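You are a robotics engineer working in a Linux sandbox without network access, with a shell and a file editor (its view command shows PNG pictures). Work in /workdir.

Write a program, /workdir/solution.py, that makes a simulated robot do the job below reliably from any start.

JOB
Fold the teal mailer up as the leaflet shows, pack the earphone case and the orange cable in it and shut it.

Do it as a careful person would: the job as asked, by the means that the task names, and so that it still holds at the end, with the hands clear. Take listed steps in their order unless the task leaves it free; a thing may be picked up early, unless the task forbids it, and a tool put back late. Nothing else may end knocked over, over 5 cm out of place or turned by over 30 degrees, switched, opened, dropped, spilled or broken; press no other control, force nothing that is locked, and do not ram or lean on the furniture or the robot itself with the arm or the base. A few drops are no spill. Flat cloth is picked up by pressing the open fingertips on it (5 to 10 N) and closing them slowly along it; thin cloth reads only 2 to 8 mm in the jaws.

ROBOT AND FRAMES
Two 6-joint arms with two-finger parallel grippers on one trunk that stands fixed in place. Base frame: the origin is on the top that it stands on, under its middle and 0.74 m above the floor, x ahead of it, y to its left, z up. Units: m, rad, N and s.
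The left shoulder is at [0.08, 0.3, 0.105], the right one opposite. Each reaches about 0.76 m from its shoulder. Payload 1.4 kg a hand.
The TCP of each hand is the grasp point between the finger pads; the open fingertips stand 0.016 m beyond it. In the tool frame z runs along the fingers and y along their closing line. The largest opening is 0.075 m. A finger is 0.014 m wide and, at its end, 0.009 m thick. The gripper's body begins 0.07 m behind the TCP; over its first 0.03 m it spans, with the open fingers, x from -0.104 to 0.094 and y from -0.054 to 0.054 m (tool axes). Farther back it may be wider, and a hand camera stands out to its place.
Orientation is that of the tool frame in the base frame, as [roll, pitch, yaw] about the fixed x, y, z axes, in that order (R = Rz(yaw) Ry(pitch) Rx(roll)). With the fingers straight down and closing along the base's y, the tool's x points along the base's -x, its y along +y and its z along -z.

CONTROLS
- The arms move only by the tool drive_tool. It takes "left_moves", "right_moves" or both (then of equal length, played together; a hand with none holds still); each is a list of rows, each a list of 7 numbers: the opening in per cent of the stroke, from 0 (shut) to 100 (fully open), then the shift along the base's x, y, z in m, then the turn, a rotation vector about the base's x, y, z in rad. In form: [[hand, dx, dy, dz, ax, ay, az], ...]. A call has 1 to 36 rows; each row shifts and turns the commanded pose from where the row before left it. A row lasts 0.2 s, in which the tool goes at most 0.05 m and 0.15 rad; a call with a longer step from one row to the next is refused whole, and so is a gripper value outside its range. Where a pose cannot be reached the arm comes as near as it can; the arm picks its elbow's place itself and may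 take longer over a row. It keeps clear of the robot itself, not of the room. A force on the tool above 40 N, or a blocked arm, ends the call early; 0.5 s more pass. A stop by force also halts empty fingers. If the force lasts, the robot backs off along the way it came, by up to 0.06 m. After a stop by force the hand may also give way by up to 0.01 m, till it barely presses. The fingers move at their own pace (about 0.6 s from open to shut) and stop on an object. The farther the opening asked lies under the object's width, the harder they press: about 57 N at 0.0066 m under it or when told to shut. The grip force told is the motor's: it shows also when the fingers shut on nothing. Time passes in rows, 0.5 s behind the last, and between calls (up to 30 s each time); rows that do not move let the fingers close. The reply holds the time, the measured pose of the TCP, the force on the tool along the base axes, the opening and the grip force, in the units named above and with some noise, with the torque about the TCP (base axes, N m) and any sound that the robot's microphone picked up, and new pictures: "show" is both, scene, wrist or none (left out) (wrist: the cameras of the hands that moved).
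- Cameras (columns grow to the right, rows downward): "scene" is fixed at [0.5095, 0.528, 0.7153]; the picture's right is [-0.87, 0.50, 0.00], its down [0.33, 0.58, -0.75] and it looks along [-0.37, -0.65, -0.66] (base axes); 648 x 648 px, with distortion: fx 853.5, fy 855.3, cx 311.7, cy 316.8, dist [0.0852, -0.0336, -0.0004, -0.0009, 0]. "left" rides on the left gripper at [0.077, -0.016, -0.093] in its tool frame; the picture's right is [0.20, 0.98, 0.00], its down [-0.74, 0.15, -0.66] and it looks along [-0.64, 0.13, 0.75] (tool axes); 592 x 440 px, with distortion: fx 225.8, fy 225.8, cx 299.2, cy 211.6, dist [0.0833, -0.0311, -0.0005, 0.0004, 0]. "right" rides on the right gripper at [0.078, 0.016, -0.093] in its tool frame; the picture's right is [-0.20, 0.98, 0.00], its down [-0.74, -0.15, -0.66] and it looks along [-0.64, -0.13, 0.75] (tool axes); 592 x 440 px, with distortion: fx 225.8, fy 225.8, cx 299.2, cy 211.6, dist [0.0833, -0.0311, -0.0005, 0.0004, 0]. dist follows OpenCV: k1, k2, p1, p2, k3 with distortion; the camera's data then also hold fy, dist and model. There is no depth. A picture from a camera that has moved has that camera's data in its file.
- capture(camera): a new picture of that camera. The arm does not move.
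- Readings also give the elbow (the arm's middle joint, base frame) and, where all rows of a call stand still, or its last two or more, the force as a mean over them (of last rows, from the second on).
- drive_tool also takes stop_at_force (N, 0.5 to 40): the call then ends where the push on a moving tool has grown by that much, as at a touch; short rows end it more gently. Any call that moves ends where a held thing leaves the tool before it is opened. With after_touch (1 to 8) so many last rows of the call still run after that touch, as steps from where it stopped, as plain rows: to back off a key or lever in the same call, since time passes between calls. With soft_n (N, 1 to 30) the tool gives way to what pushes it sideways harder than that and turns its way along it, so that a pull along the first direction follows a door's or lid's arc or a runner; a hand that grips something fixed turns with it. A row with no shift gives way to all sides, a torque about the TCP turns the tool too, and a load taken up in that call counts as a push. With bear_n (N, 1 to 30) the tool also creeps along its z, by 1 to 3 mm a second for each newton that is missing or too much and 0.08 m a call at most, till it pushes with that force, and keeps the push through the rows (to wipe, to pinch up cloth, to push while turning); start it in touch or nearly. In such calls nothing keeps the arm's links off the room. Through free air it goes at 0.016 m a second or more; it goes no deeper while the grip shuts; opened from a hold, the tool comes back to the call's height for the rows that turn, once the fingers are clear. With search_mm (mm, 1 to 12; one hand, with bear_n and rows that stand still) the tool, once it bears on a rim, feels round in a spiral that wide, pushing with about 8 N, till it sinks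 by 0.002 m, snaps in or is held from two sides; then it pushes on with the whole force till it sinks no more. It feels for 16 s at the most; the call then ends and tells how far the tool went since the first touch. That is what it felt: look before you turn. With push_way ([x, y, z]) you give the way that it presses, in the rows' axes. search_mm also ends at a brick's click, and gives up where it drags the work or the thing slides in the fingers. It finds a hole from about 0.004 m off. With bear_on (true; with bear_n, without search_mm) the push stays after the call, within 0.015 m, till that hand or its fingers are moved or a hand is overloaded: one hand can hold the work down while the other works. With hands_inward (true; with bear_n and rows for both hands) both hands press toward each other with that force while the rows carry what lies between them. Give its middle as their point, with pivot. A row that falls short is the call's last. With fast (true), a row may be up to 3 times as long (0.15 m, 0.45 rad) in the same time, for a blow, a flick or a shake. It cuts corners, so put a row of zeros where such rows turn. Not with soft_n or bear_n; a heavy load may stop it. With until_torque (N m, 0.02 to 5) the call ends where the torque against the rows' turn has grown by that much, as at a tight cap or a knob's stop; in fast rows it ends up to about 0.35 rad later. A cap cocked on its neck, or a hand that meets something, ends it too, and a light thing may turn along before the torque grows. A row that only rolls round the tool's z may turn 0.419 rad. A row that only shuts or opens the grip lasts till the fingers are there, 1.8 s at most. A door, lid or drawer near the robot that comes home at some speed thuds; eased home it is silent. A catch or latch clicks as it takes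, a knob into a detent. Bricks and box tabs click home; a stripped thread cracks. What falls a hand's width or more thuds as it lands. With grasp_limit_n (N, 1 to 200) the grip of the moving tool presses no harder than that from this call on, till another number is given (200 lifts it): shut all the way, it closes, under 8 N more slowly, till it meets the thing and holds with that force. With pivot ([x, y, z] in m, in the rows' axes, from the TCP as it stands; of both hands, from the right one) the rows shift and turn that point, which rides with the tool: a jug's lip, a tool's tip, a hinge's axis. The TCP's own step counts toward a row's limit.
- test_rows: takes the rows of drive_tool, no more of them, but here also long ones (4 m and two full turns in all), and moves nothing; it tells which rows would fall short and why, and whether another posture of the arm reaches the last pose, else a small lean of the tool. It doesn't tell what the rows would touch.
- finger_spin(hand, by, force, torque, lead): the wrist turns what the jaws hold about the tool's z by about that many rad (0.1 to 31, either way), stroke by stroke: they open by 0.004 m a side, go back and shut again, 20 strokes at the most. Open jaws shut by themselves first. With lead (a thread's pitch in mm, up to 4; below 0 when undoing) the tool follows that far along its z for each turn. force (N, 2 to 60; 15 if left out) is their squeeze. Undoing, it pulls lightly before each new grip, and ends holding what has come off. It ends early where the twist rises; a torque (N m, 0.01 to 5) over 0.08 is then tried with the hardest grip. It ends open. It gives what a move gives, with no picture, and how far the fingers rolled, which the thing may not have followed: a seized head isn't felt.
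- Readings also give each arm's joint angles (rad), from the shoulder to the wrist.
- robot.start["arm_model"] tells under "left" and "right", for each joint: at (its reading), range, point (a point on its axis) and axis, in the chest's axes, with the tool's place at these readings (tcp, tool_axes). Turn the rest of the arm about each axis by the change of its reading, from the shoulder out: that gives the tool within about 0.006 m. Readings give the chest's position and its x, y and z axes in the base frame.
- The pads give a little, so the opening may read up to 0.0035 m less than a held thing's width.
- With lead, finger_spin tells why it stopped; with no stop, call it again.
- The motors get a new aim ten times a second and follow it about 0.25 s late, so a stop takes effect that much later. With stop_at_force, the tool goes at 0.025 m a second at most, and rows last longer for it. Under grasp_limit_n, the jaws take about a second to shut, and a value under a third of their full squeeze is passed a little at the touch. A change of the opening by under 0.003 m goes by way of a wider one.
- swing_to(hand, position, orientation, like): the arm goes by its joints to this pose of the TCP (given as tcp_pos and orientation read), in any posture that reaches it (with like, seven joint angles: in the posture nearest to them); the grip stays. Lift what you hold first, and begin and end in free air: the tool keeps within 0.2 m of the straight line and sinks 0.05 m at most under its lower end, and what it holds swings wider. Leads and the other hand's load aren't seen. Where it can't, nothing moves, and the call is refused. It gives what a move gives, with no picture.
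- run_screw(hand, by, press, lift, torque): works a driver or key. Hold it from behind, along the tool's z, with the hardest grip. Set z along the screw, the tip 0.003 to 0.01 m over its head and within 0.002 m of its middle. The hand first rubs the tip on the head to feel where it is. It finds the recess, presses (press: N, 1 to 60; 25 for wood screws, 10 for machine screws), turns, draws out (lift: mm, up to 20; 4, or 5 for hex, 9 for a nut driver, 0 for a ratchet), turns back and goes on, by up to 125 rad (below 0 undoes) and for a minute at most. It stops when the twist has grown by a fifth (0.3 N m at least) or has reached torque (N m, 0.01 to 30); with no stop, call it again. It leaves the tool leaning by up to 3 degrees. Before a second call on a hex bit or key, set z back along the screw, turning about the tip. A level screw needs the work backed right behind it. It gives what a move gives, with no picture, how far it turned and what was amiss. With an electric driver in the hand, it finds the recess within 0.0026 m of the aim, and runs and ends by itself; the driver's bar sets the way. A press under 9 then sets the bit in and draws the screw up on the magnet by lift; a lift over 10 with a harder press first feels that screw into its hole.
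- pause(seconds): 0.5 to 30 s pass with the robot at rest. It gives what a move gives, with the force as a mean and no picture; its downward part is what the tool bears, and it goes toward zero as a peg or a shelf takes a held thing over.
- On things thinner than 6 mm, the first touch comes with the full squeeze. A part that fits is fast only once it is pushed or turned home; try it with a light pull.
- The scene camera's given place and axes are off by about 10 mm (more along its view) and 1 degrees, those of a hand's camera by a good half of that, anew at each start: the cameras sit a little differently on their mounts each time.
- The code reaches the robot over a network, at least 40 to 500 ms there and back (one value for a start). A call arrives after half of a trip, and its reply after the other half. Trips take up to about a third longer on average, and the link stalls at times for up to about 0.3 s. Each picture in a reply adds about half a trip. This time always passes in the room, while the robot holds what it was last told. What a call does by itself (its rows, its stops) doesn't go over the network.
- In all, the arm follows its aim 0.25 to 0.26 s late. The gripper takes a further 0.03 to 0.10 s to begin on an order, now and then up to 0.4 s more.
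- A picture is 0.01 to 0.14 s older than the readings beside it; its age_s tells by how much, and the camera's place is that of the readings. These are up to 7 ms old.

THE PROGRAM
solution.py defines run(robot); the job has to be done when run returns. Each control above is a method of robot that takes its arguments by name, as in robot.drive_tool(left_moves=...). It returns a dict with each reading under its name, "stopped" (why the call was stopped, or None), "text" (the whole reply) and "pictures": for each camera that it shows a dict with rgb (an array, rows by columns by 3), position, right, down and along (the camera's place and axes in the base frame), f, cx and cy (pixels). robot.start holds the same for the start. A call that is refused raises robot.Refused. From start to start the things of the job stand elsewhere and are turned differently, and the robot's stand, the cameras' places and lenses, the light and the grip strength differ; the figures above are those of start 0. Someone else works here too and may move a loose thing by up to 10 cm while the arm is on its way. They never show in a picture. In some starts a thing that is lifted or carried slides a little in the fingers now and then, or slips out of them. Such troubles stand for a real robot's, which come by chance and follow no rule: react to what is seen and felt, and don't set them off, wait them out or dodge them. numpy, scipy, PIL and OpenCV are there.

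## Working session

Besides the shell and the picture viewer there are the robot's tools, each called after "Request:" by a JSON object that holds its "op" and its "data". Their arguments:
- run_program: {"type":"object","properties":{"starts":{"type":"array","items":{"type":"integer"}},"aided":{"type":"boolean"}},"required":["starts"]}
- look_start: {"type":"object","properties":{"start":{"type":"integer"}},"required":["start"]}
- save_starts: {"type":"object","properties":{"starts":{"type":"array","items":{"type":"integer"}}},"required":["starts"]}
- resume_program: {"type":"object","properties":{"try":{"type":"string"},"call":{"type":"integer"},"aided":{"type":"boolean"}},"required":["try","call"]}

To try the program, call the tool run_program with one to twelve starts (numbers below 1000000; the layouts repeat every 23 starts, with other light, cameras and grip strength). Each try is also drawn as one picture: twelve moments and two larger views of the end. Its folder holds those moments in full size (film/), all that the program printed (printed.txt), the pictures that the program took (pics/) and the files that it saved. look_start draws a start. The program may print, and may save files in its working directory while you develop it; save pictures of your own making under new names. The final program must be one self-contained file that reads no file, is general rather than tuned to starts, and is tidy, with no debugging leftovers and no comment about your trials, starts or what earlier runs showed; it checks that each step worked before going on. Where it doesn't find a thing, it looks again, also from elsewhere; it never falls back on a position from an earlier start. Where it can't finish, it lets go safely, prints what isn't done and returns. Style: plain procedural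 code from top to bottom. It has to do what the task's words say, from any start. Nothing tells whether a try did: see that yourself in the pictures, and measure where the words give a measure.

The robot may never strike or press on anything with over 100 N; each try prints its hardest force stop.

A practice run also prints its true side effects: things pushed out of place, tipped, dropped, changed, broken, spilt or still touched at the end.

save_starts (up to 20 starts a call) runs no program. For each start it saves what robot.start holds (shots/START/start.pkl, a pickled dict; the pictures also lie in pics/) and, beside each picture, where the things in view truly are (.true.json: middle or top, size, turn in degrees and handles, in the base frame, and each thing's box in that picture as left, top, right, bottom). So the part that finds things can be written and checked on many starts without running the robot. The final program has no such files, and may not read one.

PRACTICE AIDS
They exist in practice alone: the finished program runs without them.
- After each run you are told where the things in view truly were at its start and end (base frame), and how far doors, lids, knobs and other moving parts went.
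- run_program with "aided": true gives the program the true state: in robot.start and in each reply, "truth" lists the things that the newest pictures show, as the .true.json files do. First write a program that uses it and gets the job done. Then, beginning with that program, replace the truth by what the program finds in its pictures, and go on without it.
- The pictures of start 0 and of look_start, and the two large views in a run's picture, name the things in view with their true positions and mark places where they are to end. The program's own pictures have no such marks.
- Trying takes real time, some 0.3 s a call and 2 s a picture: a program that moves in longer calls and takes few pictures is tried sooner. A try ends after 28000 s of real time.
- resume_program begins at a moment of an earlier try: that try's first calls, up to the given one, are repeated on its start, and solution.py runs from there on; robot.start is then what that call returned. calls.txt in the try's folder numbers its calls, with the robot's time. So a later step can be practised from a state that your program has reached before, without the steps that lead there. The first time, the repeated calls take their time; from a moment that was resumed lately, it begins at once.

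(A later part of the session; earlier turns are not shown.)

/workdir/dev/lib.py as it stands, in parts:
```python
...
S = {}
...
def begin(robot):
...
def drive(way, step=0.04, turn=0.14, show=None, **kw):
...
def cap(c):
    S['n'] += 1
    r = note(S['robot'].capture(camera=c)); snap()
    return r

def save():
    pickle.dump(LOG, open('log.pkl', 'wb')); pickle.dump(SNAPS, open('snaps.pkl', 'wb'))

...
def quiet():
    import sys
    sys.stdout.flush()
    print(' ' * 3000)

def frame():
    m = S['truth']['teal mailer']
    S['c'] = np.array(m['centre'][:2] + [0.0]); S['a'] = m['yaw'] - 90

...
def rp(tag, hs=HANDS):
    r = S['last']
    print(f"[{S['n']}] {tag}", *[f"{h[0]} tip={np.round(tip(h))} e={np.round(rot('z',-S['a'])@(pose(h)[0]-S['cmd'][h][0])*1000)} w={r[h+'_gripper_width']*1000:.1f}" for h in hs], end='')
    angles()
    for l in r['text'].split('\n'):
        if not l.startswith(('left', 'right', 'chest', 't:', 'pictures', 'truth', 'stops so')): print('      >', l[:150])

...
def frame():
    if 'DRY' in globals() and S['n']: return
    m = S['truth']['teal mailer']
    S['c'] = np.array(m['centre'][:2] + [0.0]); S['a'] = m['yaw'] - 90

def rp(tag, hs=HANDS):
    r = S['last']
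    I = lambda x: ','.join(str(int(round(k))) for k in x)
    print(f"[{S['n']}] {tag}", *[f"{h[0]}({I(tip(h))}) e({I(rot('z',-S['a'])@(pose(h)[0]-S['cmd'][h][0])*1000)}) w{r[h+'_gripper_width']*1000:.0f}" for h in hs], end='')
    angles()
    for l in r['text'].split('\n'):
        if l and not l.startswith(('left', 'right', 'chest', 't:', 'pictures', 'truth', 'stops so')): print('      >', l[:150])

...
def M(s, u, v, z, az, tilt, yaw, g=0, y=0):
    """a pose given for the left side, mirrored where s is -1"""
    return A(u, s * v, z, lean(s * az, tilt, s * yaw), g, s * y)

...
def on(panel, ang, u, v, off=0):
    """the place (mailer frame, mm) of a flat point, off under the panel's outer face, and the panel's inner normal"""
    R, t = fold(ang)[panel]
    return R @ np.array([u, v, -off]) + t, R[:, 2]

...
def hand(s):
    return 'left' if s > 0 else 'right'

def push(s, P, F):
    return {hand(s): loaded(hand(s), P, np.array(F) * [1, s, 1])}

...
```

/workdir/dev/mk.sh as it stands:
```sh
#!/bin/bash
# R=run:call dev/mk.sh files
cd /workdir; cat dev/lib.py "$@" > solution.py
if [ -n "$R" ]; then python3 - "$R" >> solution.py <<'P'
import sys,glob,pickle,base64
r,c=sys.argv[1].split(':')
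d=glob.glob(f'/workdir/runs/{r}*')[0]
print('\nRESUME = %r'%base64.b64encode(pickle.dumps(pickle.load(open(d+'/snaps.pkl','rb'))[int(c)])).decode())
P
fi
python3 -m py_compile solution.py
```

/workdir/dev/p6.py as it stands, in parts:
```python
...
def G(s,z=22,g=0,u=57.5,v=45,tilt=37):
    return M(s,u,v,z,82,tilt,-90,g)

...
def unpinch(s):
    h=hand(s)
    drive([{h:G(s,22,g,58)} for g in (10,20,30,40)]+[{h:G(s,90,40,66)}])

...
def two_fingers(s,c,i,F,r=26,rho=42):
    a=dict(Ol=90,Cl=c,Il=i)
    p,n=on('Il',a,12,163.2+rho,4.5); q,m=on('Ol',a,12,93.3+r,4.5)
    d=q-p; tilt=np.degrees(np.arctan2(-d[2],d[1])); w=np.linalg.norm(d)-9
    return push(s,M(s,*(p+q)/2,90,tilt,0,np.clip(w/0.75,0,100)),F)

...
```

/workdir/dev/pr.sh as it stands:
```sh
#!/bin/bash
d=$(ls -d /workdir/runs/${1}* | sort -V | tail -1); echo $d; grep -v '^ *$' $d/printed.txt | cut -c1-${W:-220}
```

View /workdir/start0/pics/000_scene.png

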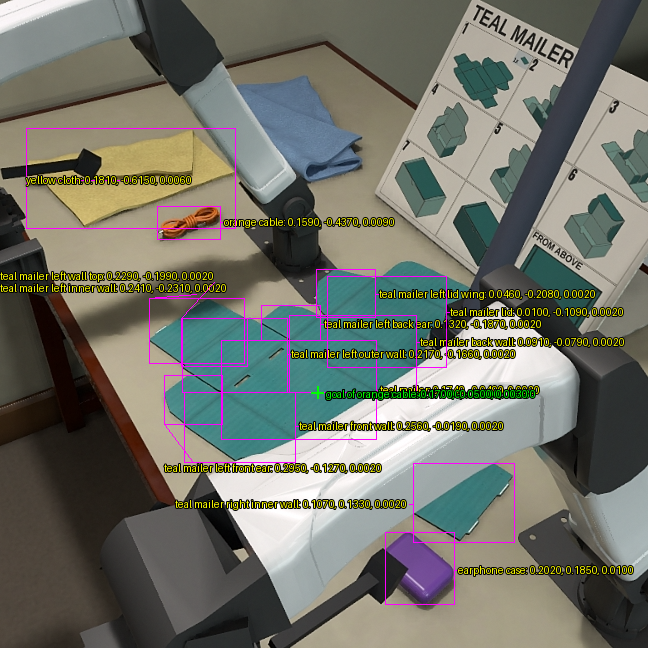

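```bash
cd /workdir; ls runs | tail -12; ls runs/038*; ls runs/038*/film; cat runs/038*/calls.txt | tail -30; dev/pr.sh 037; dev/pr.sh 036; cat dev/dry.py; cat dev/geo.py
```

```text
027_start16
028_start16
029_start16
030_start16
031_start16
032_start16
033_start16
034_start16
035_start16
036_start16
037_start16
038_start16
calls.txt
film
film.png
log.pkl
pics
printed.txt
snaps.pkl
solution.py
00_153s.png
01_163s.png
02_163s.png
03_173s.png
04_183s.png
05_183s.png
06_193s.png
07_193s.png
08_203s.png
09_209s.png
10_209s.png
11_209s.png
47 132.5 s drive_tool
48 139.2 s drive_tool
49 141.7 s drive_tool
50 145.7 s drive_tool
51 149.1 s drive_tool
52 152.8 s drive_tool
53 155.2 s drive_tool
54 157.8 s drive_tool
55 162.6 s drive_tool
56 166.2 s drive_tool
57 169.6 s drive_tool
58 172.9 s drive_tool
59 174.3 s drive_tool
60 177.5 s drive_tool
61 180.5 s drive_tool
62 182.6 s drive_tool
63 184.0 s drive_tool
64 185.4 s drive_tool
65 187.3 s drive_tool
66 188.9 s drive_tool
67 190.9 s drive_tool
68 192.6 s drive_tool
69 198.3 s drive_tool
70 200.7 s drive_tool
71 202.9 s drive_tool
72 204.2 s drive_tool
73 205.6 s drive_tool
74 206.9 s drive_tool
75 208.8 s drive_tool
76 208.9 s capture
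/workdir/runs/037_start16
[55] pinch r(61,-43,21) e(3,2,-1) w3   [365, 23, 2] 88.0 0 B=86 EBl=89 EBr=89 EFl=85 EFr=90 F=87
[56] ungrip l(-80,149,131) e(2,-1,-3) w45   [364, 22, 2] 90.0 0 B=72 EBl=89 EBr=89 EFl=85 EFr=90 F=88
[57] shift l(0,218,99) e(0,-2,-1) w0 r(59,-43,21) e(2,1,-1) w2   [316, 20, 2] 91.0 0 B=66 EBl=89 EBr=89 EFl=85 EFr=90 F=88
[58] rolled l(13,244,15) e(1,-1,0) w0 r(55,-50,27) e(-2,0,-3) w2   [309, 16, 16] 95.0 8 B=66 EBl=89 EBr=89 EFl=85 EFr=90 F=88 Or=8
[59] under l(13,201,14) e(1,1,-1) w0 r(55,-50,28) e(-2,0,-3) w2   [309, 16, 16] 95.0 8 B=66 EBl=89 EBr=89 EFl=85 EFr=90 F=88 Or=8
[60] down l(13,201,14) e(1,1,-1) w0 r(55,-47,19) e(21,30,41) w2   [312, 18, 2] 95.0 0 B=65 Cl=6 EBl=89 EBr=89 EFl=85 EFr=90 F=88 Il=6 Ol=11
[61] raise l(14,133,104) e(3,3,-6) w0 r(56,-47,19) e(21,30,41) w2   [312, 18, 2] 95.0 0 B=65 Cl=7 EBl=89 EBr=89 EFl=87 EFr=90 F=88 Il=6 Ol=66
[62] open l(14,107,85) e(3,-1,1) w75 r(56,-47,19) e(21,30,41) w2   [312, 18, 2] 95.0 0 B=65 Cl=7 EBl=89 EBr=89 EFl=90 EFr=90 F=88 Il=6 Ol=89
[63] curl l(13,76,64) e(3,1,3) w75 r(56,-47,19) e(21,30,41) w2   [312, 18, 2] 95.0 0 B=65 Cl=41 EBl=94 EBr=89 EFl=90 EFr=90 F=88 Il=13 Ol=90
[64] roll l(12,71,49) e(1,3,5) w62 r(56,-47,19) e(21,30,41) w2   [312, 18, 2] 95.0 0 B=65 Cl=61 EBl=100 EBr=89 EFl=92 EFr=90 F=88 Il=30 Ol=90
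[65] roll l(11,75,35) e(-3,11,6) w43 r(56,-47,19) e(21,30,41) w2   [312, 18, 2] 95.0 0 B=65 Cl=37 EBl=93 EBr=89 EFl=92 EFr=90 F=88 Il=94 Ol=90
[66] roll l(9,81,35) e(-8,20,13) w30 r(56,-47,19) e(21,30,41) w2   [312, 18, 2] 95.0 0 B=65 Cl=32 EBl=90 EBr=89 EFl=90 EFr=90 F=88 Il=113 Ol=90
[67] roll l(11,77,47) e(-6,9,30) w34 r(56,-51,20) e(22,26,42) w2   [312, 16, 6] 95.0 3 B=65 Cl=26 EBl=92 EBr=89 EFl=101 EFr=90 F=88 Il=111 Ol=91 Or=4
[68] shut l(12,82,41) e(-3,2,21) w28 r(57,-52,18) e(22,25,41) w2   [313, 16, 2] 95.0 0 B=65 Cl=26 EBl=89 EBr=89 EFl=90 EFr=90 F=88 Il=114 Ol=90
/workdir/runs/036_start16
[10] wing l(9,60,3) e(18,-50,85) w0 r(18,-86,105) e(-8,2,3) w75   [341, 29, 2] 89.0 0 B=104 F=-2 L=5 Wr=21
[11] back l(9,60,3) e(18,-50,86) w0 r(-102,-78,105) e(0,0,0) w75   [341, 29, 2] 89.0 0 B=48 F=-2 Wr=8
[13] hold l(15,110,6) e(8,-51,85) w0 r(-102,-78,105) e(0,0,0) w75   [341, 29, 2] 89.0 0 B=48 F=-2 Wr=8
[14] wing l(16,110,6) e(8,-50,85) w0 r(18,-84,106) e(-9,3,4) w75   [341, 29, 2] 90.0 0 L=2 Wr=17
[15] wing l(16,110,6) e(8,-50,85) w0 r(46,-88,78) e(-7,1,2) w75   [341, 29, 2] 90.0 0 L=2 Wr=19
[16] wing l(16,110,6) e(8,-50,85) w0 r(61,-86,55) e(-10,4,10) w75   [341, 29, 2] 90.0 0 EBl=-4 EBr=-3 L=8 Wr=23
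[17] wing l(16,111,6) e(8,-50,85) w0 r(65,-86,46) e(-12,6,28) w75   [342, 29, 2] 90.0 0 EBl=-8 EBr=-8 L=11 Wr=34
[18] out l(16,110,6) e(8,-50,85) w0 r(-62,-167,117) e(-1,0,-1) w75   [342, 29, 2] 90.0 0 B=72 F=-2 Wr=14
[19] off l(13,109,26) e(-1,-3,1) w0 r(-2,-186,120) e(-2,0,-1) w75   [342, 29, 2] 90.0 0 B=72 F=-2 Wr=14
[21] hold l(-16,-6,-4) e(53,-56,53) w0 r(133,-54,19) e(-5,-4,-1) w0   [341, 29, 2] 90.0 0 B=72 F=-2 Wr=14
[22] under r(121,-38,-24) e(11,-3,5) w0   [341, 29, 2] 90.0 0 B=72 Wr=14
[23] fold 90 l(-16,-7,-4) e(53,-56,54) w0 r(52,-35,48) e(15,-4,-6) w0   [341, 29, 2] 90.0 0 B=72 F=104 Wr=14
[24] fold r(24,-38,26) e(40,20,43) w0   [341, 29, 2] 90.0 0 B=72 EFl=-17 EFr=-17 F=143 Wr=14
[25] back l(-16,-7,-4) e(53,-56,54) w0 r(96,-35,83) e(-1,0,0) w0   [341, 29, 2] 90.0 0 B=72 EFl=-6 EFr=-6 F=76 Wr=14
[26] off l(20,150,89) e(0,0,-1) w0 r(73,-44,91) e(-2,1,-4) w75   [341, 29, 2] 90.0 0 B=72 EFl=-6 EFr=-6 F=76 Wr=14
[27] pinch r(56,-45,20) e(-2,0,-2) w3   [337, 23, 2] 94.0 0 B=68 EFl=-5 EFr=-6 F=89
[28] ready l(89,132,23) e(0,2,1) w0   [337, 23, 2] 94.0 0 B=68 EFl=-5 EFr=-6 F=89
[29] ear l(26,105,24) e(7,17,-8) w0   [333, 22, 2] 95.0 0 B=68 EFl=93 EFr=-6 F=88
[30] ear l(36,63,32) e(-16,11,-8) w0   [340, 20, 2] 93.0 0 B=67 EFl=162 EFr=-6 F=88
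[31] ear l(53,57,30) e(-25,10,-11) w0   [352, 19, 2] 91.0 1 B=67 EFl=172 EFr=-6 F=89
[32] out l(19,129,81) e(-1,-1,-4) w0   [349, 22, 2] 92.0 0 B=67 EFl=91 EFr=-6 F=89
[35] pinch l(58,44,21) e(0,-1,-1) w2   [341, 23, 2] 88.0 0 B=66 EFl=91 EFr=-6 F=89
[36] ready r(87,-128,23) e(-2,2,1) w0   [341, 23, 2] 88.0 0 B=66 EFl=91 EFr=-6 F=88
[37] ear r(24,-95,30) e(4,-9,-4) w0   [332, 25, 2] 86.0 0 B=66 EFl=91 EFr=111 F=88 Wr=14
[38] ear r(39,-60,33) e(-14,-10,-9) w0   [340, 26, 2] 88.0 0 B=65 EFl=91 EFr=163 F=88 Wr=14
[39] ear r(57,-55,32) e(-20,-9,-9) w0   [353, 27, 2] 91.0 0 B=65 EFl=91 EFr=172 F=90 Wr=14
[40] out r(17,-128,82) e(-3,2,-3) w0   [352, 26, 2] 90.0 0 B=65 EFl=91 EFr=91 F=90 Wr=14
[41] shift l(55,43,23) e(-2,-2,1) w2 r(-5,-128,82) e(-3,3,-3) w0   [359, 21, 3] 88.0 1 B=65 EFl=91 EFr=91 F=87 Wr=14
[42] grip r(-102,-70,94) e(-5,0,-1) w3   [359, 22, 3] 88.0 1 B=64 EFl=91 EFr=91 F=88 Wr=2
[43] upright l(57,47,23) e(-1,-1,1) w2 r(-60,-73,99) e(28,47,67) w2   [360, 22, 3] 88.0 1 B=88 EFl=91 EFr=91 F=87 L=-3 Wr=2
[44] free l(66,44,89) e(0,-1,-1) w30 r(-60,-73,99) e(28,47,67) w2   [359, 22, 2] 88.0 0 B=87 EFl=91 EFr=91 F=77 L=-3
[45] ready l(-87,131,21) e(1,-1,-3) w0   [359, 23, 2] 88.0 0 B=87 EBl=2 EFl=91 EFr=91 L=-3
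[46] ear l(-43,61,25) e(10,4,-4) w0 r(-59,-74,99) e(29,47,67) w2   [359, 23, 2] 88.0 0 B=87 EBl=172 EFl=91 F=77 L=-3
[47] out l(-10,148,91) e(0,-2,1) w0 r(-59,-74,99) e(29,47,67) w2   [360, 22, 2] 88.0 0 B=87 EBl=90 EFl=86 EFr=91 L=-3
[48] grip l(-61,68,100) e(-3,-2,-4) w2   [362, 21, 2] 87.0 0 B=87 EBl=90 EFl=86 EFr=91 L=-3 Wr=2
[49] both l(-57,71,96) e(21,-38,51) w2 r(-59,-74,99) e(30,47,67) w3   [362, 21, 2] 87.0 0 B=88 EBl=90 EFl=86 EFr=91 L=-3 Wr=2
[50] ungrip r(-67,-151,132) e(-4,-1,-4) w45   [362, 21, 2] 87.0 0 B=87 EBl=90 EFl=86 L=-3 Wr=7
[51] ready r(-91,-131,22) e(-3,1,-2) w0   [362, 21, 2] 87.0 0 B=87 EBl=90 EFl=86 L=-3 Wr=7
[52] ear l(-62,71,96) e(20,-38,52) w2 r(-42,-66,24) e(12,-7,-3) w0   [364, 22, 2] 88.0 0 B=85 EBl=90 EBr=172 EFl=86 EFr=91 Wr=6
[53] out l(-62,71,96) e(20,-38,51) w2 r(-13,-150,88) e(-3,0,-2) w0   [364, 22, 2] 87.0 0 B=85 EBl=90 EBr=89 EFl=86 EFr=91 Wr=8
[54] stop l(-68,72,91) e(25,-50,62) w2 r(-15,-151,88) e(-3,0,-1) w0   [363, 21, 2] 87.0 0 B=85 EBl=90 EBr=88 EFr=91 L=-6 Wr=8
[55] under l(-67,73,91) e(25,-50,62) w2 r(38,-204,-30) e(0,-1,-2) w0   [363, 22, 2] 87.0 0 B=85 EBl=90 EFl=86 EFr=91 L=-6
[56] lifted l(-67,73,91) e(25,-50,62) w2 r(31,-200,29) e(1,-2,-6) w0   [363, 22, 5] 87.0 3 B=88 Cr=7 EBl=90 EBr=88 EFl=86 EFr=91 Ir=6 L=-6 Or=13
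[57] raise l(-67,73,91) e(25,-49,62) w2 r(12,-134,103) e(1,-4,-7) w0   [363, 22, 9] 87.0 7 B=92 Cr=7 EBl=90 EBr=88 EFl=86 EFr=91 Ir=6 L=-6 Or=63 Wr=8
[58] open l(-63,85,85) e(29,-38,57) w2 r(27,-129,82) e(14,-22,-1) w74   [391, 41, 22] 91.0 21 B=86 Cr=8 EBl=89 EBr=88 EFl=86 EFr=90 Ir=7 L=14 Or=62 Wl=2 Wr=3
[59] curl l(-80,110,56) e(12,-14,30) w2 r(45,-98,65) e(33,-24,6) w74   [404, 74, 29] 95.0 30 B=54 Cr=63 EBl=89 EBr=88 EFr=90 Ir=10 L=60 Or=30 Wl=3 Wr=26
[60] roll l(-78,117,47) e(14,-8,21) w2 r(17,-59,62) e(7,8,19) w62   [408, 82, 40] 95.0 38 B=45 Cr=99 EBl=89 EBr=99 EFr=94 Ir=8 L=77 Or=51 Wl=2 Wr=9
[61] roll l(-77,117,46) e(15,-8,20) w2 r(40,-46,57) e(25,14,29) w42   [419, 83, 19] 94.0 14 B=19 Cr=100 EBl=89 EBr=88 EFr=128 Ir=8 L=79 Or=65 Wr=9
[62] roll l(-77,117,46) e(15,-8,20) w2 r(51,-40,54) e(31,17,34) w24   [420, 83, 6] 94.0 3 B=4 Cr=108 EBl=89 EBr=88 EFr=158 F=74 Ir=4 L=79 Or=77 Wr=9
[63] roll l(-75,119,43) e(17,-6,18) w2 r(47,-59,45) e(28,7,30) w13   [421, 81, 8] 92.0 4 Cr=158 EBl=89 EBr=88 EFr=158 Ir=7 L=82 Or=68 Wr=9
[64] shut l(-76,118,43) e(16,-7,17) w2 r(46,-58,44) e(29,19,26) w8   [421, 81, 8] 92.0 4 Cr=159 EBl=89 EBr=88 EFr=158 Ir=6 L=82 Or=68 Wr=9
"""kinematic dry run of solution.py: python3 dev/dry.py START"""
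import sys,json,os,pickle,numpy as np,importlib.util,io,contextlib
from scipy.spatial.transform import Rotation as Rot
sys.path.insert(0,'/workdir/dev')
spec=importlib.util.spec_from_file_location('sol','/workdir/solution.py'); sol=importlib.util.module_from_spec(spec); spec.loader.exec_module(sol)
s=sys.argv[1]
import geo
class Fake:
    Refused=ValueError
    def __init__(o):
        o.start=pickle.load(open(f'/workdir/shots/{s}/start.pkl','rb'))
        o.start['truth']=json.load(open(f'/workdir/shots/{s}/pics/000_scene.true.json'))['things']
        o.r={k:v for k,v in o.start.items() if k!='truth'}; o.p=None; o.n=0
    def init(o):
        if o.p is None:
            o.p={h:[np.array(x) for x in sol.S['cmd'][h]] for h in sol.HANDS}; o.q={h:sol.ik(h,*o.p[h])[0] for h in sol.HANDS}; o.g=dict(sol.S['grip'])
    def out(o):
        o.init()
        for h in sol.HANDS:
            o.r[h+'_tcp_pos']=list(o.p[h][0]); o.r[h+'_orientation']=list(Rot.from_matrix(o.p[h][1]).as_euler('xyz')); q=o.q[h]; o.r[h+'_joint angles']=[q[0],q[1],0,*q[2:]]; o.r[h+'_gripper_width']=o.g[h]*0.00075
        return dict(o.r,text='')
    def drive_tool(o,left_moves=None,right_moves=None,**kw):
        o.init(); M={'left':left_moves,'right':right_moves}; worst={}; col=(9,''); near={}
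        for i in range(len(left_moves or right_moves)):
            for h in M:
                if M[h]:
                    r=M[h][i]; o.g[h]=r[0]; o.p[h]=[o.p[h][0]+r[1:4],Rot.from_rotvec(r[4:]).as_matrix()@o.p[h][1]]
                    q,m=sol.ik(h,*o.p[h],o.q[h])
                    if m>-9: o.q[h]=q
                    for nm,d in geo.body_gap(h,o.q[h],o.g[h]).items():
                        if d<8 and d<near.get((h[0],nm,''),(99,))[0]: near[h[0],nm,'']=(d,i)
                    if sol.S.get('ang') is not None:
                        geo.S.update(c=sol.S['c'],a=sol.S['a'])
                        for d,a,l in geo.clear(h,(*o.p[h],o.g[h]),sol.S['ang'],q0=o.q[h],parts=True)[1]:
                            if d<(4 if l!='fing' else -0.5) and d<near.get((h[0],a,l),(99,))[0]: near[h[0],a,l]=(d,i)
                    if m<worst.get(h,(0.04,))[0]: worst[h]=(m,i,np.round(q,2))
            if hasattr(sol,'self_gap'):
                c=sol.self_gap(o.q,o.g)
                if c[0]<col[0]: col=(*c,i)
        for h,w in worst.items(): print('DRY call',sol.S['n'],h,'margin %.2f row %d'%w[:2],w[2],file=sys.stderr)
        if near: print('DRY call',sol.S['n'],'near',' '.join('%s:%s/%s=%d@%d'%(*k,*v) for k,v in near.items()),file=sys.stderr)
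        if col[0]<0.004: print('DRY call',sol.S['n'],'gap %.3f %s row %d'%col,file=sys.stderr)
        return o.out()
    def pause(o,**k): return o.out()
    def capture(o,camera): return {'stopped':None,'text':'','pictures':o.start['pictures']}
    def test_rows(o,**k): return {'text':'every row is in reach'}
os.chdir('/tmp'); sol.DRY=True
with contextlib.redirect_stdout(io.StringIO()): sol.run(Fake())
print('dry ok')
"""offline clearance tools"""
import sys; sys.path.insert(0,'/workdir/dev')
from lib import *
import lib
load_arms(ARMS0); S['c']=np.array([0.356,0,0]); S['a']=0; S['n']=0
import functools
@functools.lru_cache(None)
def _hand_pts(h,g):
    w=g*0.375; P=[];L=[]
    for s in (1,-1):
        for d in np.r_[0:87:5]:
            t=min(9+0.29*d,16.5)
            for x in np.linspace(-7-0.78*d,7,2+d//8):
                for y in (0,t): P.append((x,s*(w+y),17-d)); L.append('tip' if d<15 else 'fing')
    for z in (-70,-77,-85,-100):
        for x in np.linspace(-104,10,20):
            for y in (np.linspace(-54,54,19) if z==-70 or x in(-104,10) else (-54,54)): P.append((x,y,z)); L.append('body')
    sy=-16 if h=='left' else 16
    for x in np.linspace(64,96,6):
        for y in np.linspace(-18,18,7):
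            for z in np.linspace(-86,-118,6): P.append((x,sy+y,z+(x-64)*0.2)); L.append('cam')
    for f in np.linspace(0,1,10): P.append((10+55*f,sy*f,-125+10*f));L.append('cam')
    return np.array(P,float),np.array(L)
def hand_pts(h,g): return _hand_pts(h,int(round(g/4)*4))
def poly_dist(Q,poly):
    poly=np.array(poly,float); a=poly; b=np.roll(poly,-1,0); e=b-a
    d=Q[:,None,:2]-a; t=np.clip((d*e).sum(-1)/(e*e).sum(-1),0,1); dd=np.linalg.norm(d-t[...,None]*e,axis=-1).min(1)
    y=Q[:,1:2]; cr=((a[:,1]>y)!=(b[:,1]>y))&(Q[:,0:1]<a[:,0]+(y-a[:,1])*e[:,0]/np.where(e[:,1]==0,1e-9,e[:,1]))
    dd[cr.sum(1)%2==1]=0
    return np.hypot(dd,Q[:,2]-1.5)-1.5
def clear(h,ps,ang,edge=0.385,skip=(),q0=None,parts=False):
    p,R,g=ps; q,m=ik(h,p,R,q0)
    P,L=hand_pts(h,g); Wd=P@R.T+p*1000; rad=np.zeros(len(P))
    if m>-9:
        sp=spheres(h,q)[:9]*1000; Wd=np.r_[Wd,sp]; rad=np.r_[rad,SPH[:9,4]*1000]; L=np.r_[L,['arm']*9]
    M=(Wd-S['c']*1000)@rot('z',S['a']); out=[]
    k=L!='tip'
    for n,(Rr,t) in fold(ang).items():
        if n in skip: continue
        d=poly_dist((M-t)@Rr,PANELS[n][3])-rad; d[~k]=999; i=d.argmin(); out.append((round(d[i]),n,str(L[i])))
        if parts and L[i]=='fing': d[L=='fing']=999; i=d.argmin(); out.append((round(d[i]),n,str(L[i])))
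    dt=np.hypot(np.maximum(Wd[:,0]-edge*1000,0),np.maximum(Wd[:,2],0))+np.minimum(Wd[:,2],0)*(Wd[:,0]<edge*1000)-rad; dt[~k]=999; i=dt.argmin(); out.append((round(dt[i]),'table',str(L[i])))
    out.sort()
    return round(float(m),2),out
def show(h,ps,ang,n=4,**k):
    m,o=clear(h,ps,ang,**k); return f'm={m} '+' '.join(f'{a}/{b}:{d}' for d,a,b in o[:n])

def body_gap(h,q,g):
    p,R,_,_=fk(h,q); P,L=hand_pts(h,g); Wd=P@R.T+p*1000; sp=spheres(h,q)[:9]*1000; rad=SPH[:9,4]*1000
    mast=min((np.hypot(*sp[:,:2].T)-rad).min(),np.hypot(*Wd[:,:2].T).min())-36
    b=np.array([60,300 if h=='left' else -300])
    own=np.hypot(np.hypot(*(Wd[:,:2]-b).T),np.maximum(Wd[:,2]-130,0)).min()-57
    return {'mast':round(mast),'own':round(own)}
```

```bash
cd /workdir; cat >> dev/p6.py <<'E'

def E(s,z,w,u=0,v=76,tilt=56):
    return M(s,u,v,z,86,tilt,-90,w/0.75)

def press_ears(s,D=14):
    h=hand(s)
    drive([{h:E(s,95,58,-4)},{h:E(s,66,58,-4),'step':0.012}]); rp('over',[h])
    drive([dict(push(s,E(s,61,58,-4),(0,0,-5)),n=2)]+[dict(push(s,E(s,z,w,u),(0,0,-f)),n=2) for z,w,u,f in ((58,46,-3,7),(55,34,-2,9),(52,22,-1,11),(49,12,0,D))]); rp('pressed',[h])
E
cat > dev/m.py <<'E'

def run(robot):
    begin(robot); S['ang']=None; s=1; h='left'
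    drive([dict(two_fingers(s,40,15,(0,-3,-3)),n=4)],step=0.012); rp('curl')
    drive([dict(two_fingers(s,55,20,(0,-1,-6)),n=4)],step=0.012); rp('V')
    drive([{'right':G(-1)}],step=0.012); unpinch(-1); rp('free'); frame()
    press_ears(-1); cap('scene')
    drive([dict(two_fingers(s,90,40,(0,-2,-5)),n=4)],step=0.012); rp('roll')
    drive([dict(two_fingers(s,92,68,(0,-2,-4)),n=4)],step=0.012); rp('roll')
    drive([dict(two_fingers(s,90,90,(0,-2,-3)),n=4)],step=0.012); rp('roll')
    drive([dict(push(s,M(s,12,90,24,90,0,0,0),(0,-1,-3)),n=4)],step=0.012); rp('shut')
    cap('scene')
    save(); quiet()
E
R=037:62 dev/mk.sh dev/p6.py dev/m.py; python3 dev/dry.py 16
```

```text
dry ok
```

Request:
{"op": "resume_program", "data": {"try": "037_start16", "call": 62, "aided": true}}

```text
start 16: the program ran to its end; ended at 201 s after 12 calls; force stops 0; side effects: parcel left front ear is still touched; parcel lid is still touched; parcel right dust is still touched; parcel left dust is still touched; parcel left back ear is still touched; parcel right side is still touched; picture: runs/039_start16/film.png
truly, at the start (base frame, m): teal mailer middle [0.182, -0.076, 0.002], turned 77.0 degrees; earphone case middle [0.148, 0.215, 0.01], turned 98.0 degrees; teal mailer inside top [0.179, -0.075, 0.003], turned 77.0 degrees; orange cable middle [0.228, -0.438, 0.009], turned 178.0 degrees; yellow cloth middle [0.181, -0.615, 0.006]; teal mailer right inner wall middle [0.226, 0.113, 0.002], turned to 0.0 degrees (shut 90.0, open 0.0); blue towel middle [-0.093, -0.617, 0.01]; teal mailer right wall top middle [0.218, 0.08, 0.002], turned to 0.0 degrees (shut 90.0, open 0.0); teal mailer left inner wall middle [0.139, -0.265, 0.002], turned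 to 0.0 degrees (shut 90.0, open 0.0); teal mailer right front ear middle [0.292, 0.017, 0.002], turned to -0.0 degrees (shut 90.0, open 0.0); teal mailer right outer wall middle [0.21, 0.046, 0.002], turned to -0.0 degrees (shut 90.0, open 0.0); teal mailer left wall top middle [0.147, -0.232, 0.002], turned to 0.0 degrees (shut 90.0, open 0.0); teal mailer left front ear middle [0.241, -0.207, 0.002], turned to -0.0 degrees (shut 90.0, open 0.0); teal mailer left outer wall middle [0.155, -0.198, 0.002], turned to -0.0 degrees (shut 90.0, open 0.0); teal mailer right back ear middle [0.123, 0.056, 0.002], turned to 0.0 degrees (shut 90.0, open 0.0); teal mailer left back ear middle [0.072, -0.169, 0.002], turned to 0.0 degrees (shut 90.0, open 0.0)
truly, at the end (base frame, m): teal mailer middle [0.305, 0.002, 0.002], turned 100.0 degrees; earphone case middle [0.148, 0.215, 0.01], turned 98.0 degrees; teal mailer inside top [0.301, 0.001, 0.003], turned 100.0 degrees; orange cable middle [0.228, -0.438, 0.009], turned 178.0 degrees; teal mailer right wall top middle [0.289, 0.09, 0.066], turned to 65.6 degrees (shut 90.0, open 0.0); teal mailer right inner wall middle [0.289, 0.087, 0.036], turned to 114.2 degrees (shut 90.0, open 0.0); teal mailer right outer wall middle [0.288, 0.093, 0.033], turned to 90.1 degrees (shut 90.0, open 0.0); teal mailer right front ear middle [0.324, 0.096, 0.035], turned to 89.6 degrees (shut 90.0, open 0.0); teal mailer left front ear middle [0.357, -0.084, 0.035], turned to 81.2 degrees (shut 90.0, open 0.0); teal mailer left back ear middle [0.29, -0.093, 0.031], turned to 88.7 degrees (shut 90.0, open 0.0); teal mailer right back ear middle [0.259, 0.085, 0.031], turned to 89.6 degrees (shut 90.0, open 0.0); teal mailer left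 outer wall middle [0.327, -0.122, 0.002], turned to 0.8 degrees (shut 90.0, open 0.0); teal mailer left lid wing middle [0.268, -0.112, 0.12], turned to -6.3 degrees (shut 90.0, open 0.0); teal mailer left wall top middle [0.333, -0.156, 0.002], turned to 0.6 degrees (shut 90.0, open 0.0); teal mailer right lid wing middle [0.232, 0.095, 0.12], turned to -3.9 degrees (shut 90.0, open 0.0); teal mailer front wall middle [0.364, 0.012, 0.032], turned to 82.5 degrees (shut 90.0, open 0.0)
truly, parts that move: teal mailer right inner wall turns from 90 (shut) to 0 (open) degrees: 0 at the start, 0 to 114.2 on the way, 114.2 at the end; teal mailer right wall top turns from 90 (shut) to 0 (open) degrees: 0 at the start, 0 to 74.2 on the way, 65.6 at the end; teal mailer left inner wall turns from 90 (shut) to 0 (open) degrees: 0 at the start, 0 to 0.3 on the way, 0.3 at the end; teal mailer right front ear turns from 90 (shut) to 0 (open) degrees: -0 at the start, -0 to 91.7 on the way, 89.6 at the end; teal mailer right outer wall turns from 90 (shut) to 0 (open) degrees: -0 at the start, -0 to 90.4 on the way, 90.1 at the end; teal mailer left wall top turns from 90 (shut) to 0 (open) degrees: 0 at the start, 0 to 0.6 on the way, 0.6 at the end; teal mailer left front ear turns from 90 (shut) to 0 (open) degrees: -0 at the start, -0 to 90.3 on the way, 81.2 at the end; teal mailer left outer wall turns from 90 (shut) to 0 (open) degrees: -0 at the start, -0 to 8.3 on the way, 0.8 at the end
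```

```bash
cd /workdir; dev/pr.sh; S=1.1 C=2 python3 dev/sheet.py '*_scene'
```

```text
/workdir/runs/039_start16
[63] curl l(15,78,61) e(4,0,5) w75 r(55,-48,17) e(20,29,39) w2   [311, 17, 2] 95.0 0 B=66 Cl=42 EBl=95 EBr=89 EFl=90 EFr=89 F=88 Il=14 Ol=90
[64] V l(13,77,47) e(3,-6,11) w68 r(55,-48,17) e(20,29,39) w2   [311, 17, 2] 95.0 0 B=66 Cl=63 EBl=100 EBr=89 EFl=90 EFr=89 F=88 Il=23 Ol=90
[66] free l(13,77,48) e(3,-6,11) w68 r(63,-42,82) e(-2,3,-8) w30   [311, 17, 2] 95.0 0 B=66 Cl=63 EBl=100 EBr=89 EFl=90 EFr=89 F=88 Il=23 Ol=90
[67] over r(-6,-75,66) e(-2,1,0) w58   [311, 17, 2] 95.0 0 B=66 Cl=63 EBl=100 EBr=89 EFl=90 EFr=89 F=82 Il=24 Ol=90 Wr=8
[68] pressed r(5,-79,42) e(27,28,40) w12   [313, 17, 2] 97.0 0 Cl=64 EBl=90 EBr=90 EFl=92 EFr=84 F=82 Il=24 Ol=90 Wl=-2
[70] roll l(11,76,37) e(-1,4,11) w42 r(4,-80,41) e(26,28,39) w12   [312, 15, 2] 97.0 0 Cl=74 EBl=90 EBr=91 EFl=91 EFr=84 F=81 Il=54 Ol=89
[71] roll l(-4,79,36) e(-18,7,15) w24 r(4,-83,38) e(26,25,36) w12   [304, 3, 2] 101.0 0 Cl=73 EBl=90 EBr=98 EFl=89 EFr=84 F=82 Il=90 Ol=89 Wr=-8
[72] roll l(-3,79,53) e(-18,5,36) w13 r(4,-85,37) e(26,22,35) w12   [304, 1, 10] 101.0 5 Cl=69 EBl=90 EBr=89 EFl=90 EFr=86 F=82 Il=111 Ol=90 Or=6 Wr=-9
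[73] shut l(-1,81,36) e(-14,-4,17) w10 r(3,-85,36) e(25,23,35) w12   [305, 2, 2] 100.0 0 Cl=66 EBl=90 EBr=89 EFl=90 EFr=81 F=82 Il=114 Ol=90 Wl=-4 Wr=-6
/workdir/runs/039_start16 2 (1424, 712)
```

View /tmp/a.png

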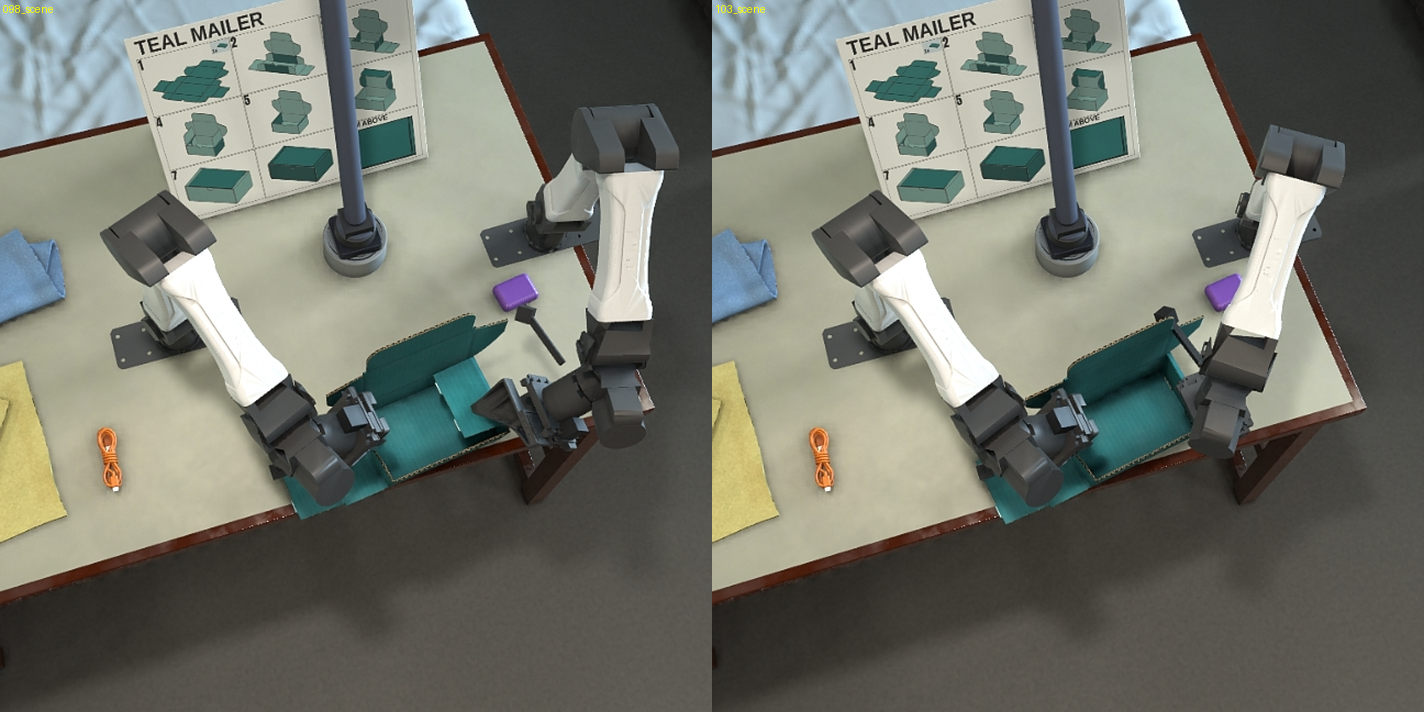

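```bash
cd /workdir; python3 - <<'E'
import pickle
L=pickle.load(open('runs/039_start16/log.pkl','rb'))
for r in L[-4:-1]:
    print([ (k,v) for k,v in r.items() if k not in('pictures','truth','text') and 'joint' not in k and 'chest' not in k and 'elbow' not in k]); print([l for l in r['text'].split('\n') if not l.startswith(('left','right','chest'))])
E
cat > dev/m.py <<'E'

def run(robot):
    begin(robot); S['ang']=None; s=1; h='left'
    frame()
    R=lambda z,g,v=90:M(s,8,v,z,90,0,0,g)
    drive([{'right':E(-1,50,12)},{'right':E(-1,100,12),'step':0.02}]); rp('up')
    drive([{h:R(36,g)} for g in (0,16,20,25,32)]); rp('open')
    drive([{h:R(100,32)}],step=0.02); rp('out')
    drive([{h:M(s,20,200,120,90,20,0,32),'right':E(-1,100,12,0,180)}],show='both'); rp('away')
    save(); quiet()
E
R=039:73 dev/mk.sh dev/p6.py dev/m.py; python3 dev/dry.py 16
```

```text
[('stopped', None), ('t', 197.1), ('left_tcp_pos', [0.3016, 0.0964, 0.0537]), ('left_orientation', [-3.105, -0.068, -3.121]), ('left_wrist_force', [-3.0, 5.7, 7.1]), ('left_wrist_torque', [-0.87, 0.14, -0.46]), ('left_gripper_width', 0.0243), ('left_grasp_force', 1.0), ('right_tcp_pos', [0.324, -0.0791, 0.0488]), ('right_orientation', [3.063, 0.92, -1.54]), ('right_wrist_force', [-0.6, 0.8, 11.9]), ('right_wrist_torque', [0.02, 0.01, 0.02]), ('right_gripper_width', 0.012), ('right_grasp_force', 0.1)]
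['t: 197.1']
[('stopped', None), ('t', 198.5), ('left_tcp_pos', [0.3026, 0.0931, 0.0708]), ('left_orientation', [3.028, -0.082, -3.117]), ('left_wrist_force', [-2.1, 10.0, 14.0]), ('left_wrist_torque', [-2.3, 0.15, -0.42]), ('left_gripper_width', 0.0131), ('left_grasp_force', 15.6), ('right_tcp_pos', [0.324, -0.0818, 0.0477]), ('right_orientation', [3.059, 0.909, -1.552]), ('right_wrist_force', [0.9, -1.3, 12.6]), ('right_wrist_torque', [-0.01, -0.17, 0.02]), ('right_gripper_width', 0.0121), ('right_grasp_force', 0.1)]
['t: 198.5']
[('stopped', None), ('t', 200.4), ('left_tcp_pos', [0.3041, 0.0984, 0.0542]), ('left_orientation', [-3.101, -0.054, -3.033]), ('left_wrist_force', [2.1, -1.4, 10.6]), ('left_wrist_torque', [0.07, 0.53, 0.12]), ('left_gripper_width', 0.0095), ('left_grasp_force', 51.4), ('right_tcp_pos', [0.3232, -0.0813, 0.0474]), ('right_orientation', [3.066, 0.909, -1.538]), ('right_wrist_force', [0.8, -0.4, 11.7]), ('right_wrist_torque', [-0.03, -0.31, -0.01]), ('right_gripper_width', 0.0121), ('right_grasp_force', 0.0)]
['t: 200.4']
dry ok
```

Request:
{"op": "resume_program", "data": {"try": "039_start16", "call": 73, "aided": true}}

```text
start 16: the program ran to its end; ended at 206 s after 4 calls; force stops 0; side effects: parcel right inner is still touched; picture: runs/040_start16/film.png
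truly, at the start (base frame, m): teal mailer middle [0.182, -0.076, 0.002], turned 77.0 degrees; earphone case middle [0.148, 0.215, 0.01], turned 98.0 degrees; teal mailer inside top [0.179, -0.075, 0.003], turned 77.0 degrees; orange cable middle [0.228, -0.438, 0.009], turned 178.0 degrees; yellow cloth middle [0.181, -0.615, 0.006]; teal mailer right inner wall middle [0.226, 0.113, 0.002], turned to 0.0 degrees (shut 90.0, open 0.0); blue towel middle [-0.093, -0.617, 0.01]; teal mailer right wall top middle [0.218, 0.08, 0.002], turned to 0.0 degrees (shut 90.0, open 0.0); teal mailer left inner wall middle [0.139, -0.265, 0.002], turned to 0.0 degrees (shut 90.0, open 0.0); teal mailer right front ear middle [0.292, 0.017, 0.002], turned to -0.0 degrees (shut 90.0, open 0.0); teal mailer right outer wall middle [0.21, 0.046, 0.002], turned to -0.0 degrees (shut 90.0, open 0.0); teal mailer left wall top middle [0.147, -0.232, 0.002], turned to 0.0 degrees (shut 90.0, open 0.0); teal mailer left front ear middle [0.241, -0.207, 0.002], turned to -0.0 degrees (shut 90.0, open 0.0); teal mailer left outer wall middle [0.155, -0.198, 0.002], turned to -0.0 degrees (shut 90.0, open 0.0); teal mailer right back ear middle [0.123, 0.056, 0.002], turned to 0.0 degrees (shut 90.0, open 0.0); teal mailer left back ear middle [0.072, -0.169, 0.002], turned to 0.0 degrees (shut 90.0, open 0.0)
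truly, at the end (base frame, m): teal mailer middle [0.356, 0.102, 0.05], turned 103.0 degrees; earphone case middle [0.148, 0.215, 0.01], turned 98.0 degrees; teal mailer inside top [0.353, 0.101, 0.047], turned 103.0 degrees; orange cable middle [0.228, -0.438, 0.009], turned 178.0 degrees; teal mailer right front ear middle [0.326, 0.189, 0.1], turned to 87.4 degrees (shut 90.0, open 0.0); teal mailer right inner wall middle [0.277, 0.187, 0.085], turned to 67.1 degrees (shut 90.0, open 0.0); teal mailer right wall top middle [0.281, 0.218, 0.078], turned to 40.0 degrees (shut 90.0, open 0.0); teal mailer right outer wall middle [0.309, 0.206, 0.063], turned to 54.0 degrees (shut 90.0, open 0.0); teal mailer right back ear middle [0.28, 0.179, 0.03], turned to 85.7 degrees (shut 90.0, open 0.0); teal mailer left inner wall middle [0.398, -0.087, 0.052], turned to 0.6 degrees (shut 90.0, open 0.0); teal mailer front wall middle [0.363, 0.104, 0.119], turned to 77.9 degrees (shut 90.0, open 0.0); teal mailer left wall top middle [0.391, -0.054, 0.051], turned to 0.8 degrees (shut 90.0, open 0.0); teal mailer right lid wing middle [0.189, 0.171, 0.019], turned to 1.7 degrees (shut 90.0, open 0.0); teal mailer back wall middle [0.296, 0.088, 0.006], turned to 66.3 degrees (shut 90.0, open 0.0); teal mailer left outer wall middle [0.384, -0.02, 0.05], turned to 1.0 degrees (shut 90.0, open 0.0); teal mailer left front ear middle [0.369, 0.006, 0.101], turned to 74.8 degrees (shut 90.0, open 0.0)
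truly, parts that move: teal mailer right inner wall turns from 90 (shut) to 0 (open) degrees: 0 at the start, 0 to 115.3 on the way, 67.1 at the end; teal mailer right wall top turns from 90 (shut) to 0 (open) degrees: 0 at the start, 0 to 75.3 on the way, 40 at the end; teal mailer left inner wall turns from 90 (shut) to 0 (open) degrees: 0 at the start, 0 to 0.6 on the way, 0.6 at the end; teal mailer right front ear turns from 90 (shut) to 0 (open) degrees: -0 at the start, -0 to 91.5 on the way, 87.4 at the end; teal mailer right outer wall turns from 90 (shut) to 0 (open) degrees: -0 at the start, -0 to 90.4 on the way, 54 at the end; teal mailer left wall top turns from 90 (shut) to 0 (open) degrees: 0 at the start, 0 to 0.8 on the way, 0.8 at the end; teal mailer left front ear turns from 90 (shut) to 0 (open) degrees: -0 at the start, -0 to 89.4 on the way, 74.8 at the end; teal mailer left outer wall turns from 90 (shut) to 0 (open) degrees: -0 at the start, -0 to 5.9 on the way, 1 at the end
```

```bash
cd /workdir; dev/pr.sh; S=1.1 C=2 python3 dev/sheet.py '*_scene' '*_left'
```

```text
/workdir/runs/040_start16
[74] up l(15,96,36) e(-14,-2,17) w10 r(-2,-73,97) e(-2,3,-3) w12   [302, 3, 2] 100.0 0 B=91 Cl=64 EBl=90 EBr=77 EFl=90 EFr=75 F=85 Il=115 Ol=90 Wl=-4 Wr=-2
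[75] open l(-1,88,40) e(-8,-1,4) w24 r(-3,-73,97) e(-2,3,-3) w12   [297, -6, 2] 106.0 0 B=90 Cl=59 EBl=90 EBr=77 EFl=89 EFr=75 F=82 Il=101 L=2 Ol=89 Wr=-2
[76] out l(6,90,93) e(-2,0,-7) w24 r(-3,-73,97) e(-2,3,-3) w12   [293, 8, 34] 99.0 10 Cl=53 EBl=89 EBr=77 EFl=89 EFr=75 F=81 Il=90 L=2 Ol=88 Or=2 Wr=-2
[77] away l(20,197,120) e(0,-3,0) w24 r(-1,-176,97) e(-1,4,-3) w12   [356, 102, 50] 103.0 58 B=66 Cl=40 EBl=86 EFl=87 EFr=75 F=78 Il=67 Ol=55 Wl=2
/workdir/runs/040_start16 2 (1424, 712)
```

```bash
cd /workdir; cat >> dev/p6.py <<'E'

def vee(s,b,F,rho=37,r=27,u=10,g=None):
    c=min(.68*b,78); a=dict(Ol=90,Cl=c,Il=b-c)
    p,n=on('Il',a,u,163.2+rho,4.5); q,m=on('Ol',a,u,93.3+r,4.5)
    d=q-p; tilt=np.degrees(np.arctan2(-d[2],d[1])); w=np.linalg.norm(d)-9
    return push(s,M(s,*(p+q)/2,90,min(tilt,(180-b)*.6),0,np.clip(w/0.75,0,100) if g is None else g),F)
E
cat > dev/m.py <<'E'

def run(robot):
    begin(robot); S['ang']=None; s=1; h='left'
    frame()
    drive([vee(s,b,(0,-2,-7)) for b in (95,103,111,119,127,135)]); rp('roll')
    drive([vee(s,b,(0,-2,-8)) for b in (142,149,156,163)]); rp('roll')
    drive([vee(s,170,(0,-1,-8)),dict(vee(s,180,(0,-1,-8),g=0),n=4)],grasp_limit_n=10); rp('shut')
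    for D in (14,20,26,30):
        drive([vee(s,180,(0,-1,-D),g=0)],step=0.006); rp('down%d'%D); print(S['last']['left_grasp_force'],S['last']['left_wrist_force'])
    cap('scene')
    save(); quiet()
E
R=039:69 dev/mk.sh dev/p6.py dev/m.py; python3 dev/dry.py 16
```

```text
dry ok
```

Request:
{"op": "resume_program", "data": {"try": "039_start16", "call": 69, "aided": true}}

```text
start 16: the program ran to its end; ended at 203 s after 8 calls; force stops 0; side effects: parcel front is still touched; parcel left front ear is still touched; parcel right dust is still touched; parcel left dust is still touched; parcel left back ear is still touched; parcel right side is still touched; picture: runs/041_start16/film.png
truly, at the start (base frame, m): teal mailer middle [0.182, -0.076, 0.002], turned 77.0 degrees; earphone case middle [0.148, 0.215, 0.01], turned 98.0 degrees; teal mailer inside top [0.179, -0.075, 0.003], turned 77.0 degrees; orange cable middle [0.228, -0.438, 0.009], turned 178.0 degrees; yellow cloth middle [0.181, -0.615, 0.006]; teal mailer right inner wall middle [0.226, 0.113, 0.002], turned to 0.0 degrees (shut 90.0, open 0.0); blue towel middle [-0.093, -0.617, 0.01]; teal mailer right wall top middle [0.218, 0.08, 0.002], turned to 0.0 degrees (shut 90.0, open 0.0); teal mailer left inner wall middle [0.139, -0.265, 0.002], turned to 0.0 degrees (shut 90.0, open 0.0); teal mailer right front ear middle [0.292, 0.017, 0.002], turned to -0.0 degrees (shut 90.0, open 0.0); teal mailer right outer wall middle [0.21, 0.046, 0.002], turned to -0.0 degrees (shut 90.0, open 0.0); teal mailer left wall top middle [0.147, -0.232, 0.002], turned to 0.0 degrees (shut 90.0, open 0.0); teal mailer left front ear middle [0.241, -0.207, 0.002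], turned to -0.0 degrees (shut 90.0, open 0.0); teal mailer left outer wall middle [0.155, -0.198, 0.002], turned to -0.0 degrees (shut 90.0, open 0.0); teal mailer right back ear middle [0.123, 0.056, 0.002], turned to 0.0 degrees (shut 90.0, open 0.0); teal mailer left back ear middle [0.072, -0.169, 0.002], turned to 0.0 degrees (shut 90.0, open 0.0)
truly, at the end (base frame, m): teal mailer middle [0.302, 0.004, 0.002], turned 103.0 degrees; earphone case middle [0.148, 0.215, 0.01], turned 98.0 degrees; teal mailer inside top [0.298, 0.003, 0.003], turned 103.0 degrees; orange cable middle [0.228, -0.438, 0.009], turned 178.0 degrees; teal mailer right inner wall middle [0.283, 0.088, 0.036], turned to 109.1 degrees (shut 90.0, open 0.0); teal mailer right outer wall middle [0.282, 0.095, 0.033], turned to 89.9 degrees (shut 90.0, open 0.0); teal mailer right front ear middle [0.317, 0.1, 0.035], turned to 89.5 degrees (shut 90.0, open 0.0); teal mailer right wall top middle [0.282, 0.092, 0.066], turned to 68.6 degrees (shut 90.0, open 0.0); teal mailer left front ear middle [0.358, -0.08, 0.035], turned to 80.0 degrees (shut 90.0, open 0.0); teal mailer left back ear middle [0.292, -0.09, 0.031], turned to 90.2 degrees (shut 90.0, open 0.0); teal mailer right back ear middle [0.252, 0.086, 0.031], turned to 89.5 degrees (shut 90.0, open 0.0); teal mailer left outer wall middle [0.329, -0.118, 0.002], turned to 0.7 degrees (shut 90.0, open 0.0); teal mailer left lid wing middle [0.27, -0.11, 0.12], turned to -10.4 degrees (shut 90.0, open 0.0); teal mailer left wall top middle [0.337, -0.152, 0.002], turned to 0.6 degrees (shut 90.0, open 0.0); teal mailer right lid wing middle [0.23, 0.096, 0.12], turned to 6.5 degrees (shut 90.0, open 0.0); teal mailer front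 wall middle [0.361, 0.018, 0.032], turned to 82.5 degrees (shut 90.0, open 0.0)
truly, parts that move: teal mailer right inner wall turns from 90 (shut) to 0 (open) degrees: 0 at the start, 0 to 109.3 on the way, 109.1 at the end; teal mailer right wall top turns from 90 (shut) to 0 (open) degrees: 0 at the start, 0 to 68.6 on the way, 68.6 at the end; teal mailer left inner wall turns from 90 (shut) to 0 (open) degrees: 0 at the start, 0 to 0 on the way, 0 at the end; teal mailer right front ear turns from 90 (shut) to 0 (open) degrees: -0 at the start, -0 to 91.5 on the way, 89.5 at the end; teal mailer right outer wall turns from 90 (shut) to 0 (open) degrees: -0 at the start, -0 to 90.4 on the way, 89.9 at the end; teal mailer left wall top turns from 90 (shut) to 0 (open) degrees: 0 at the start, 0 to 0.6 on the way, 0.6 at the end; teal mailer left front ear turns from 90 (shut) to 0 (open) degrees: -0 at the start, -0 to 89.4 on the way, 80 at the end; teal mailer left outer wall turns from 90 (shut) to 0 (open) degrees: -0 at the start, -0 to 0.8 on the way, 0.7 at the end
```

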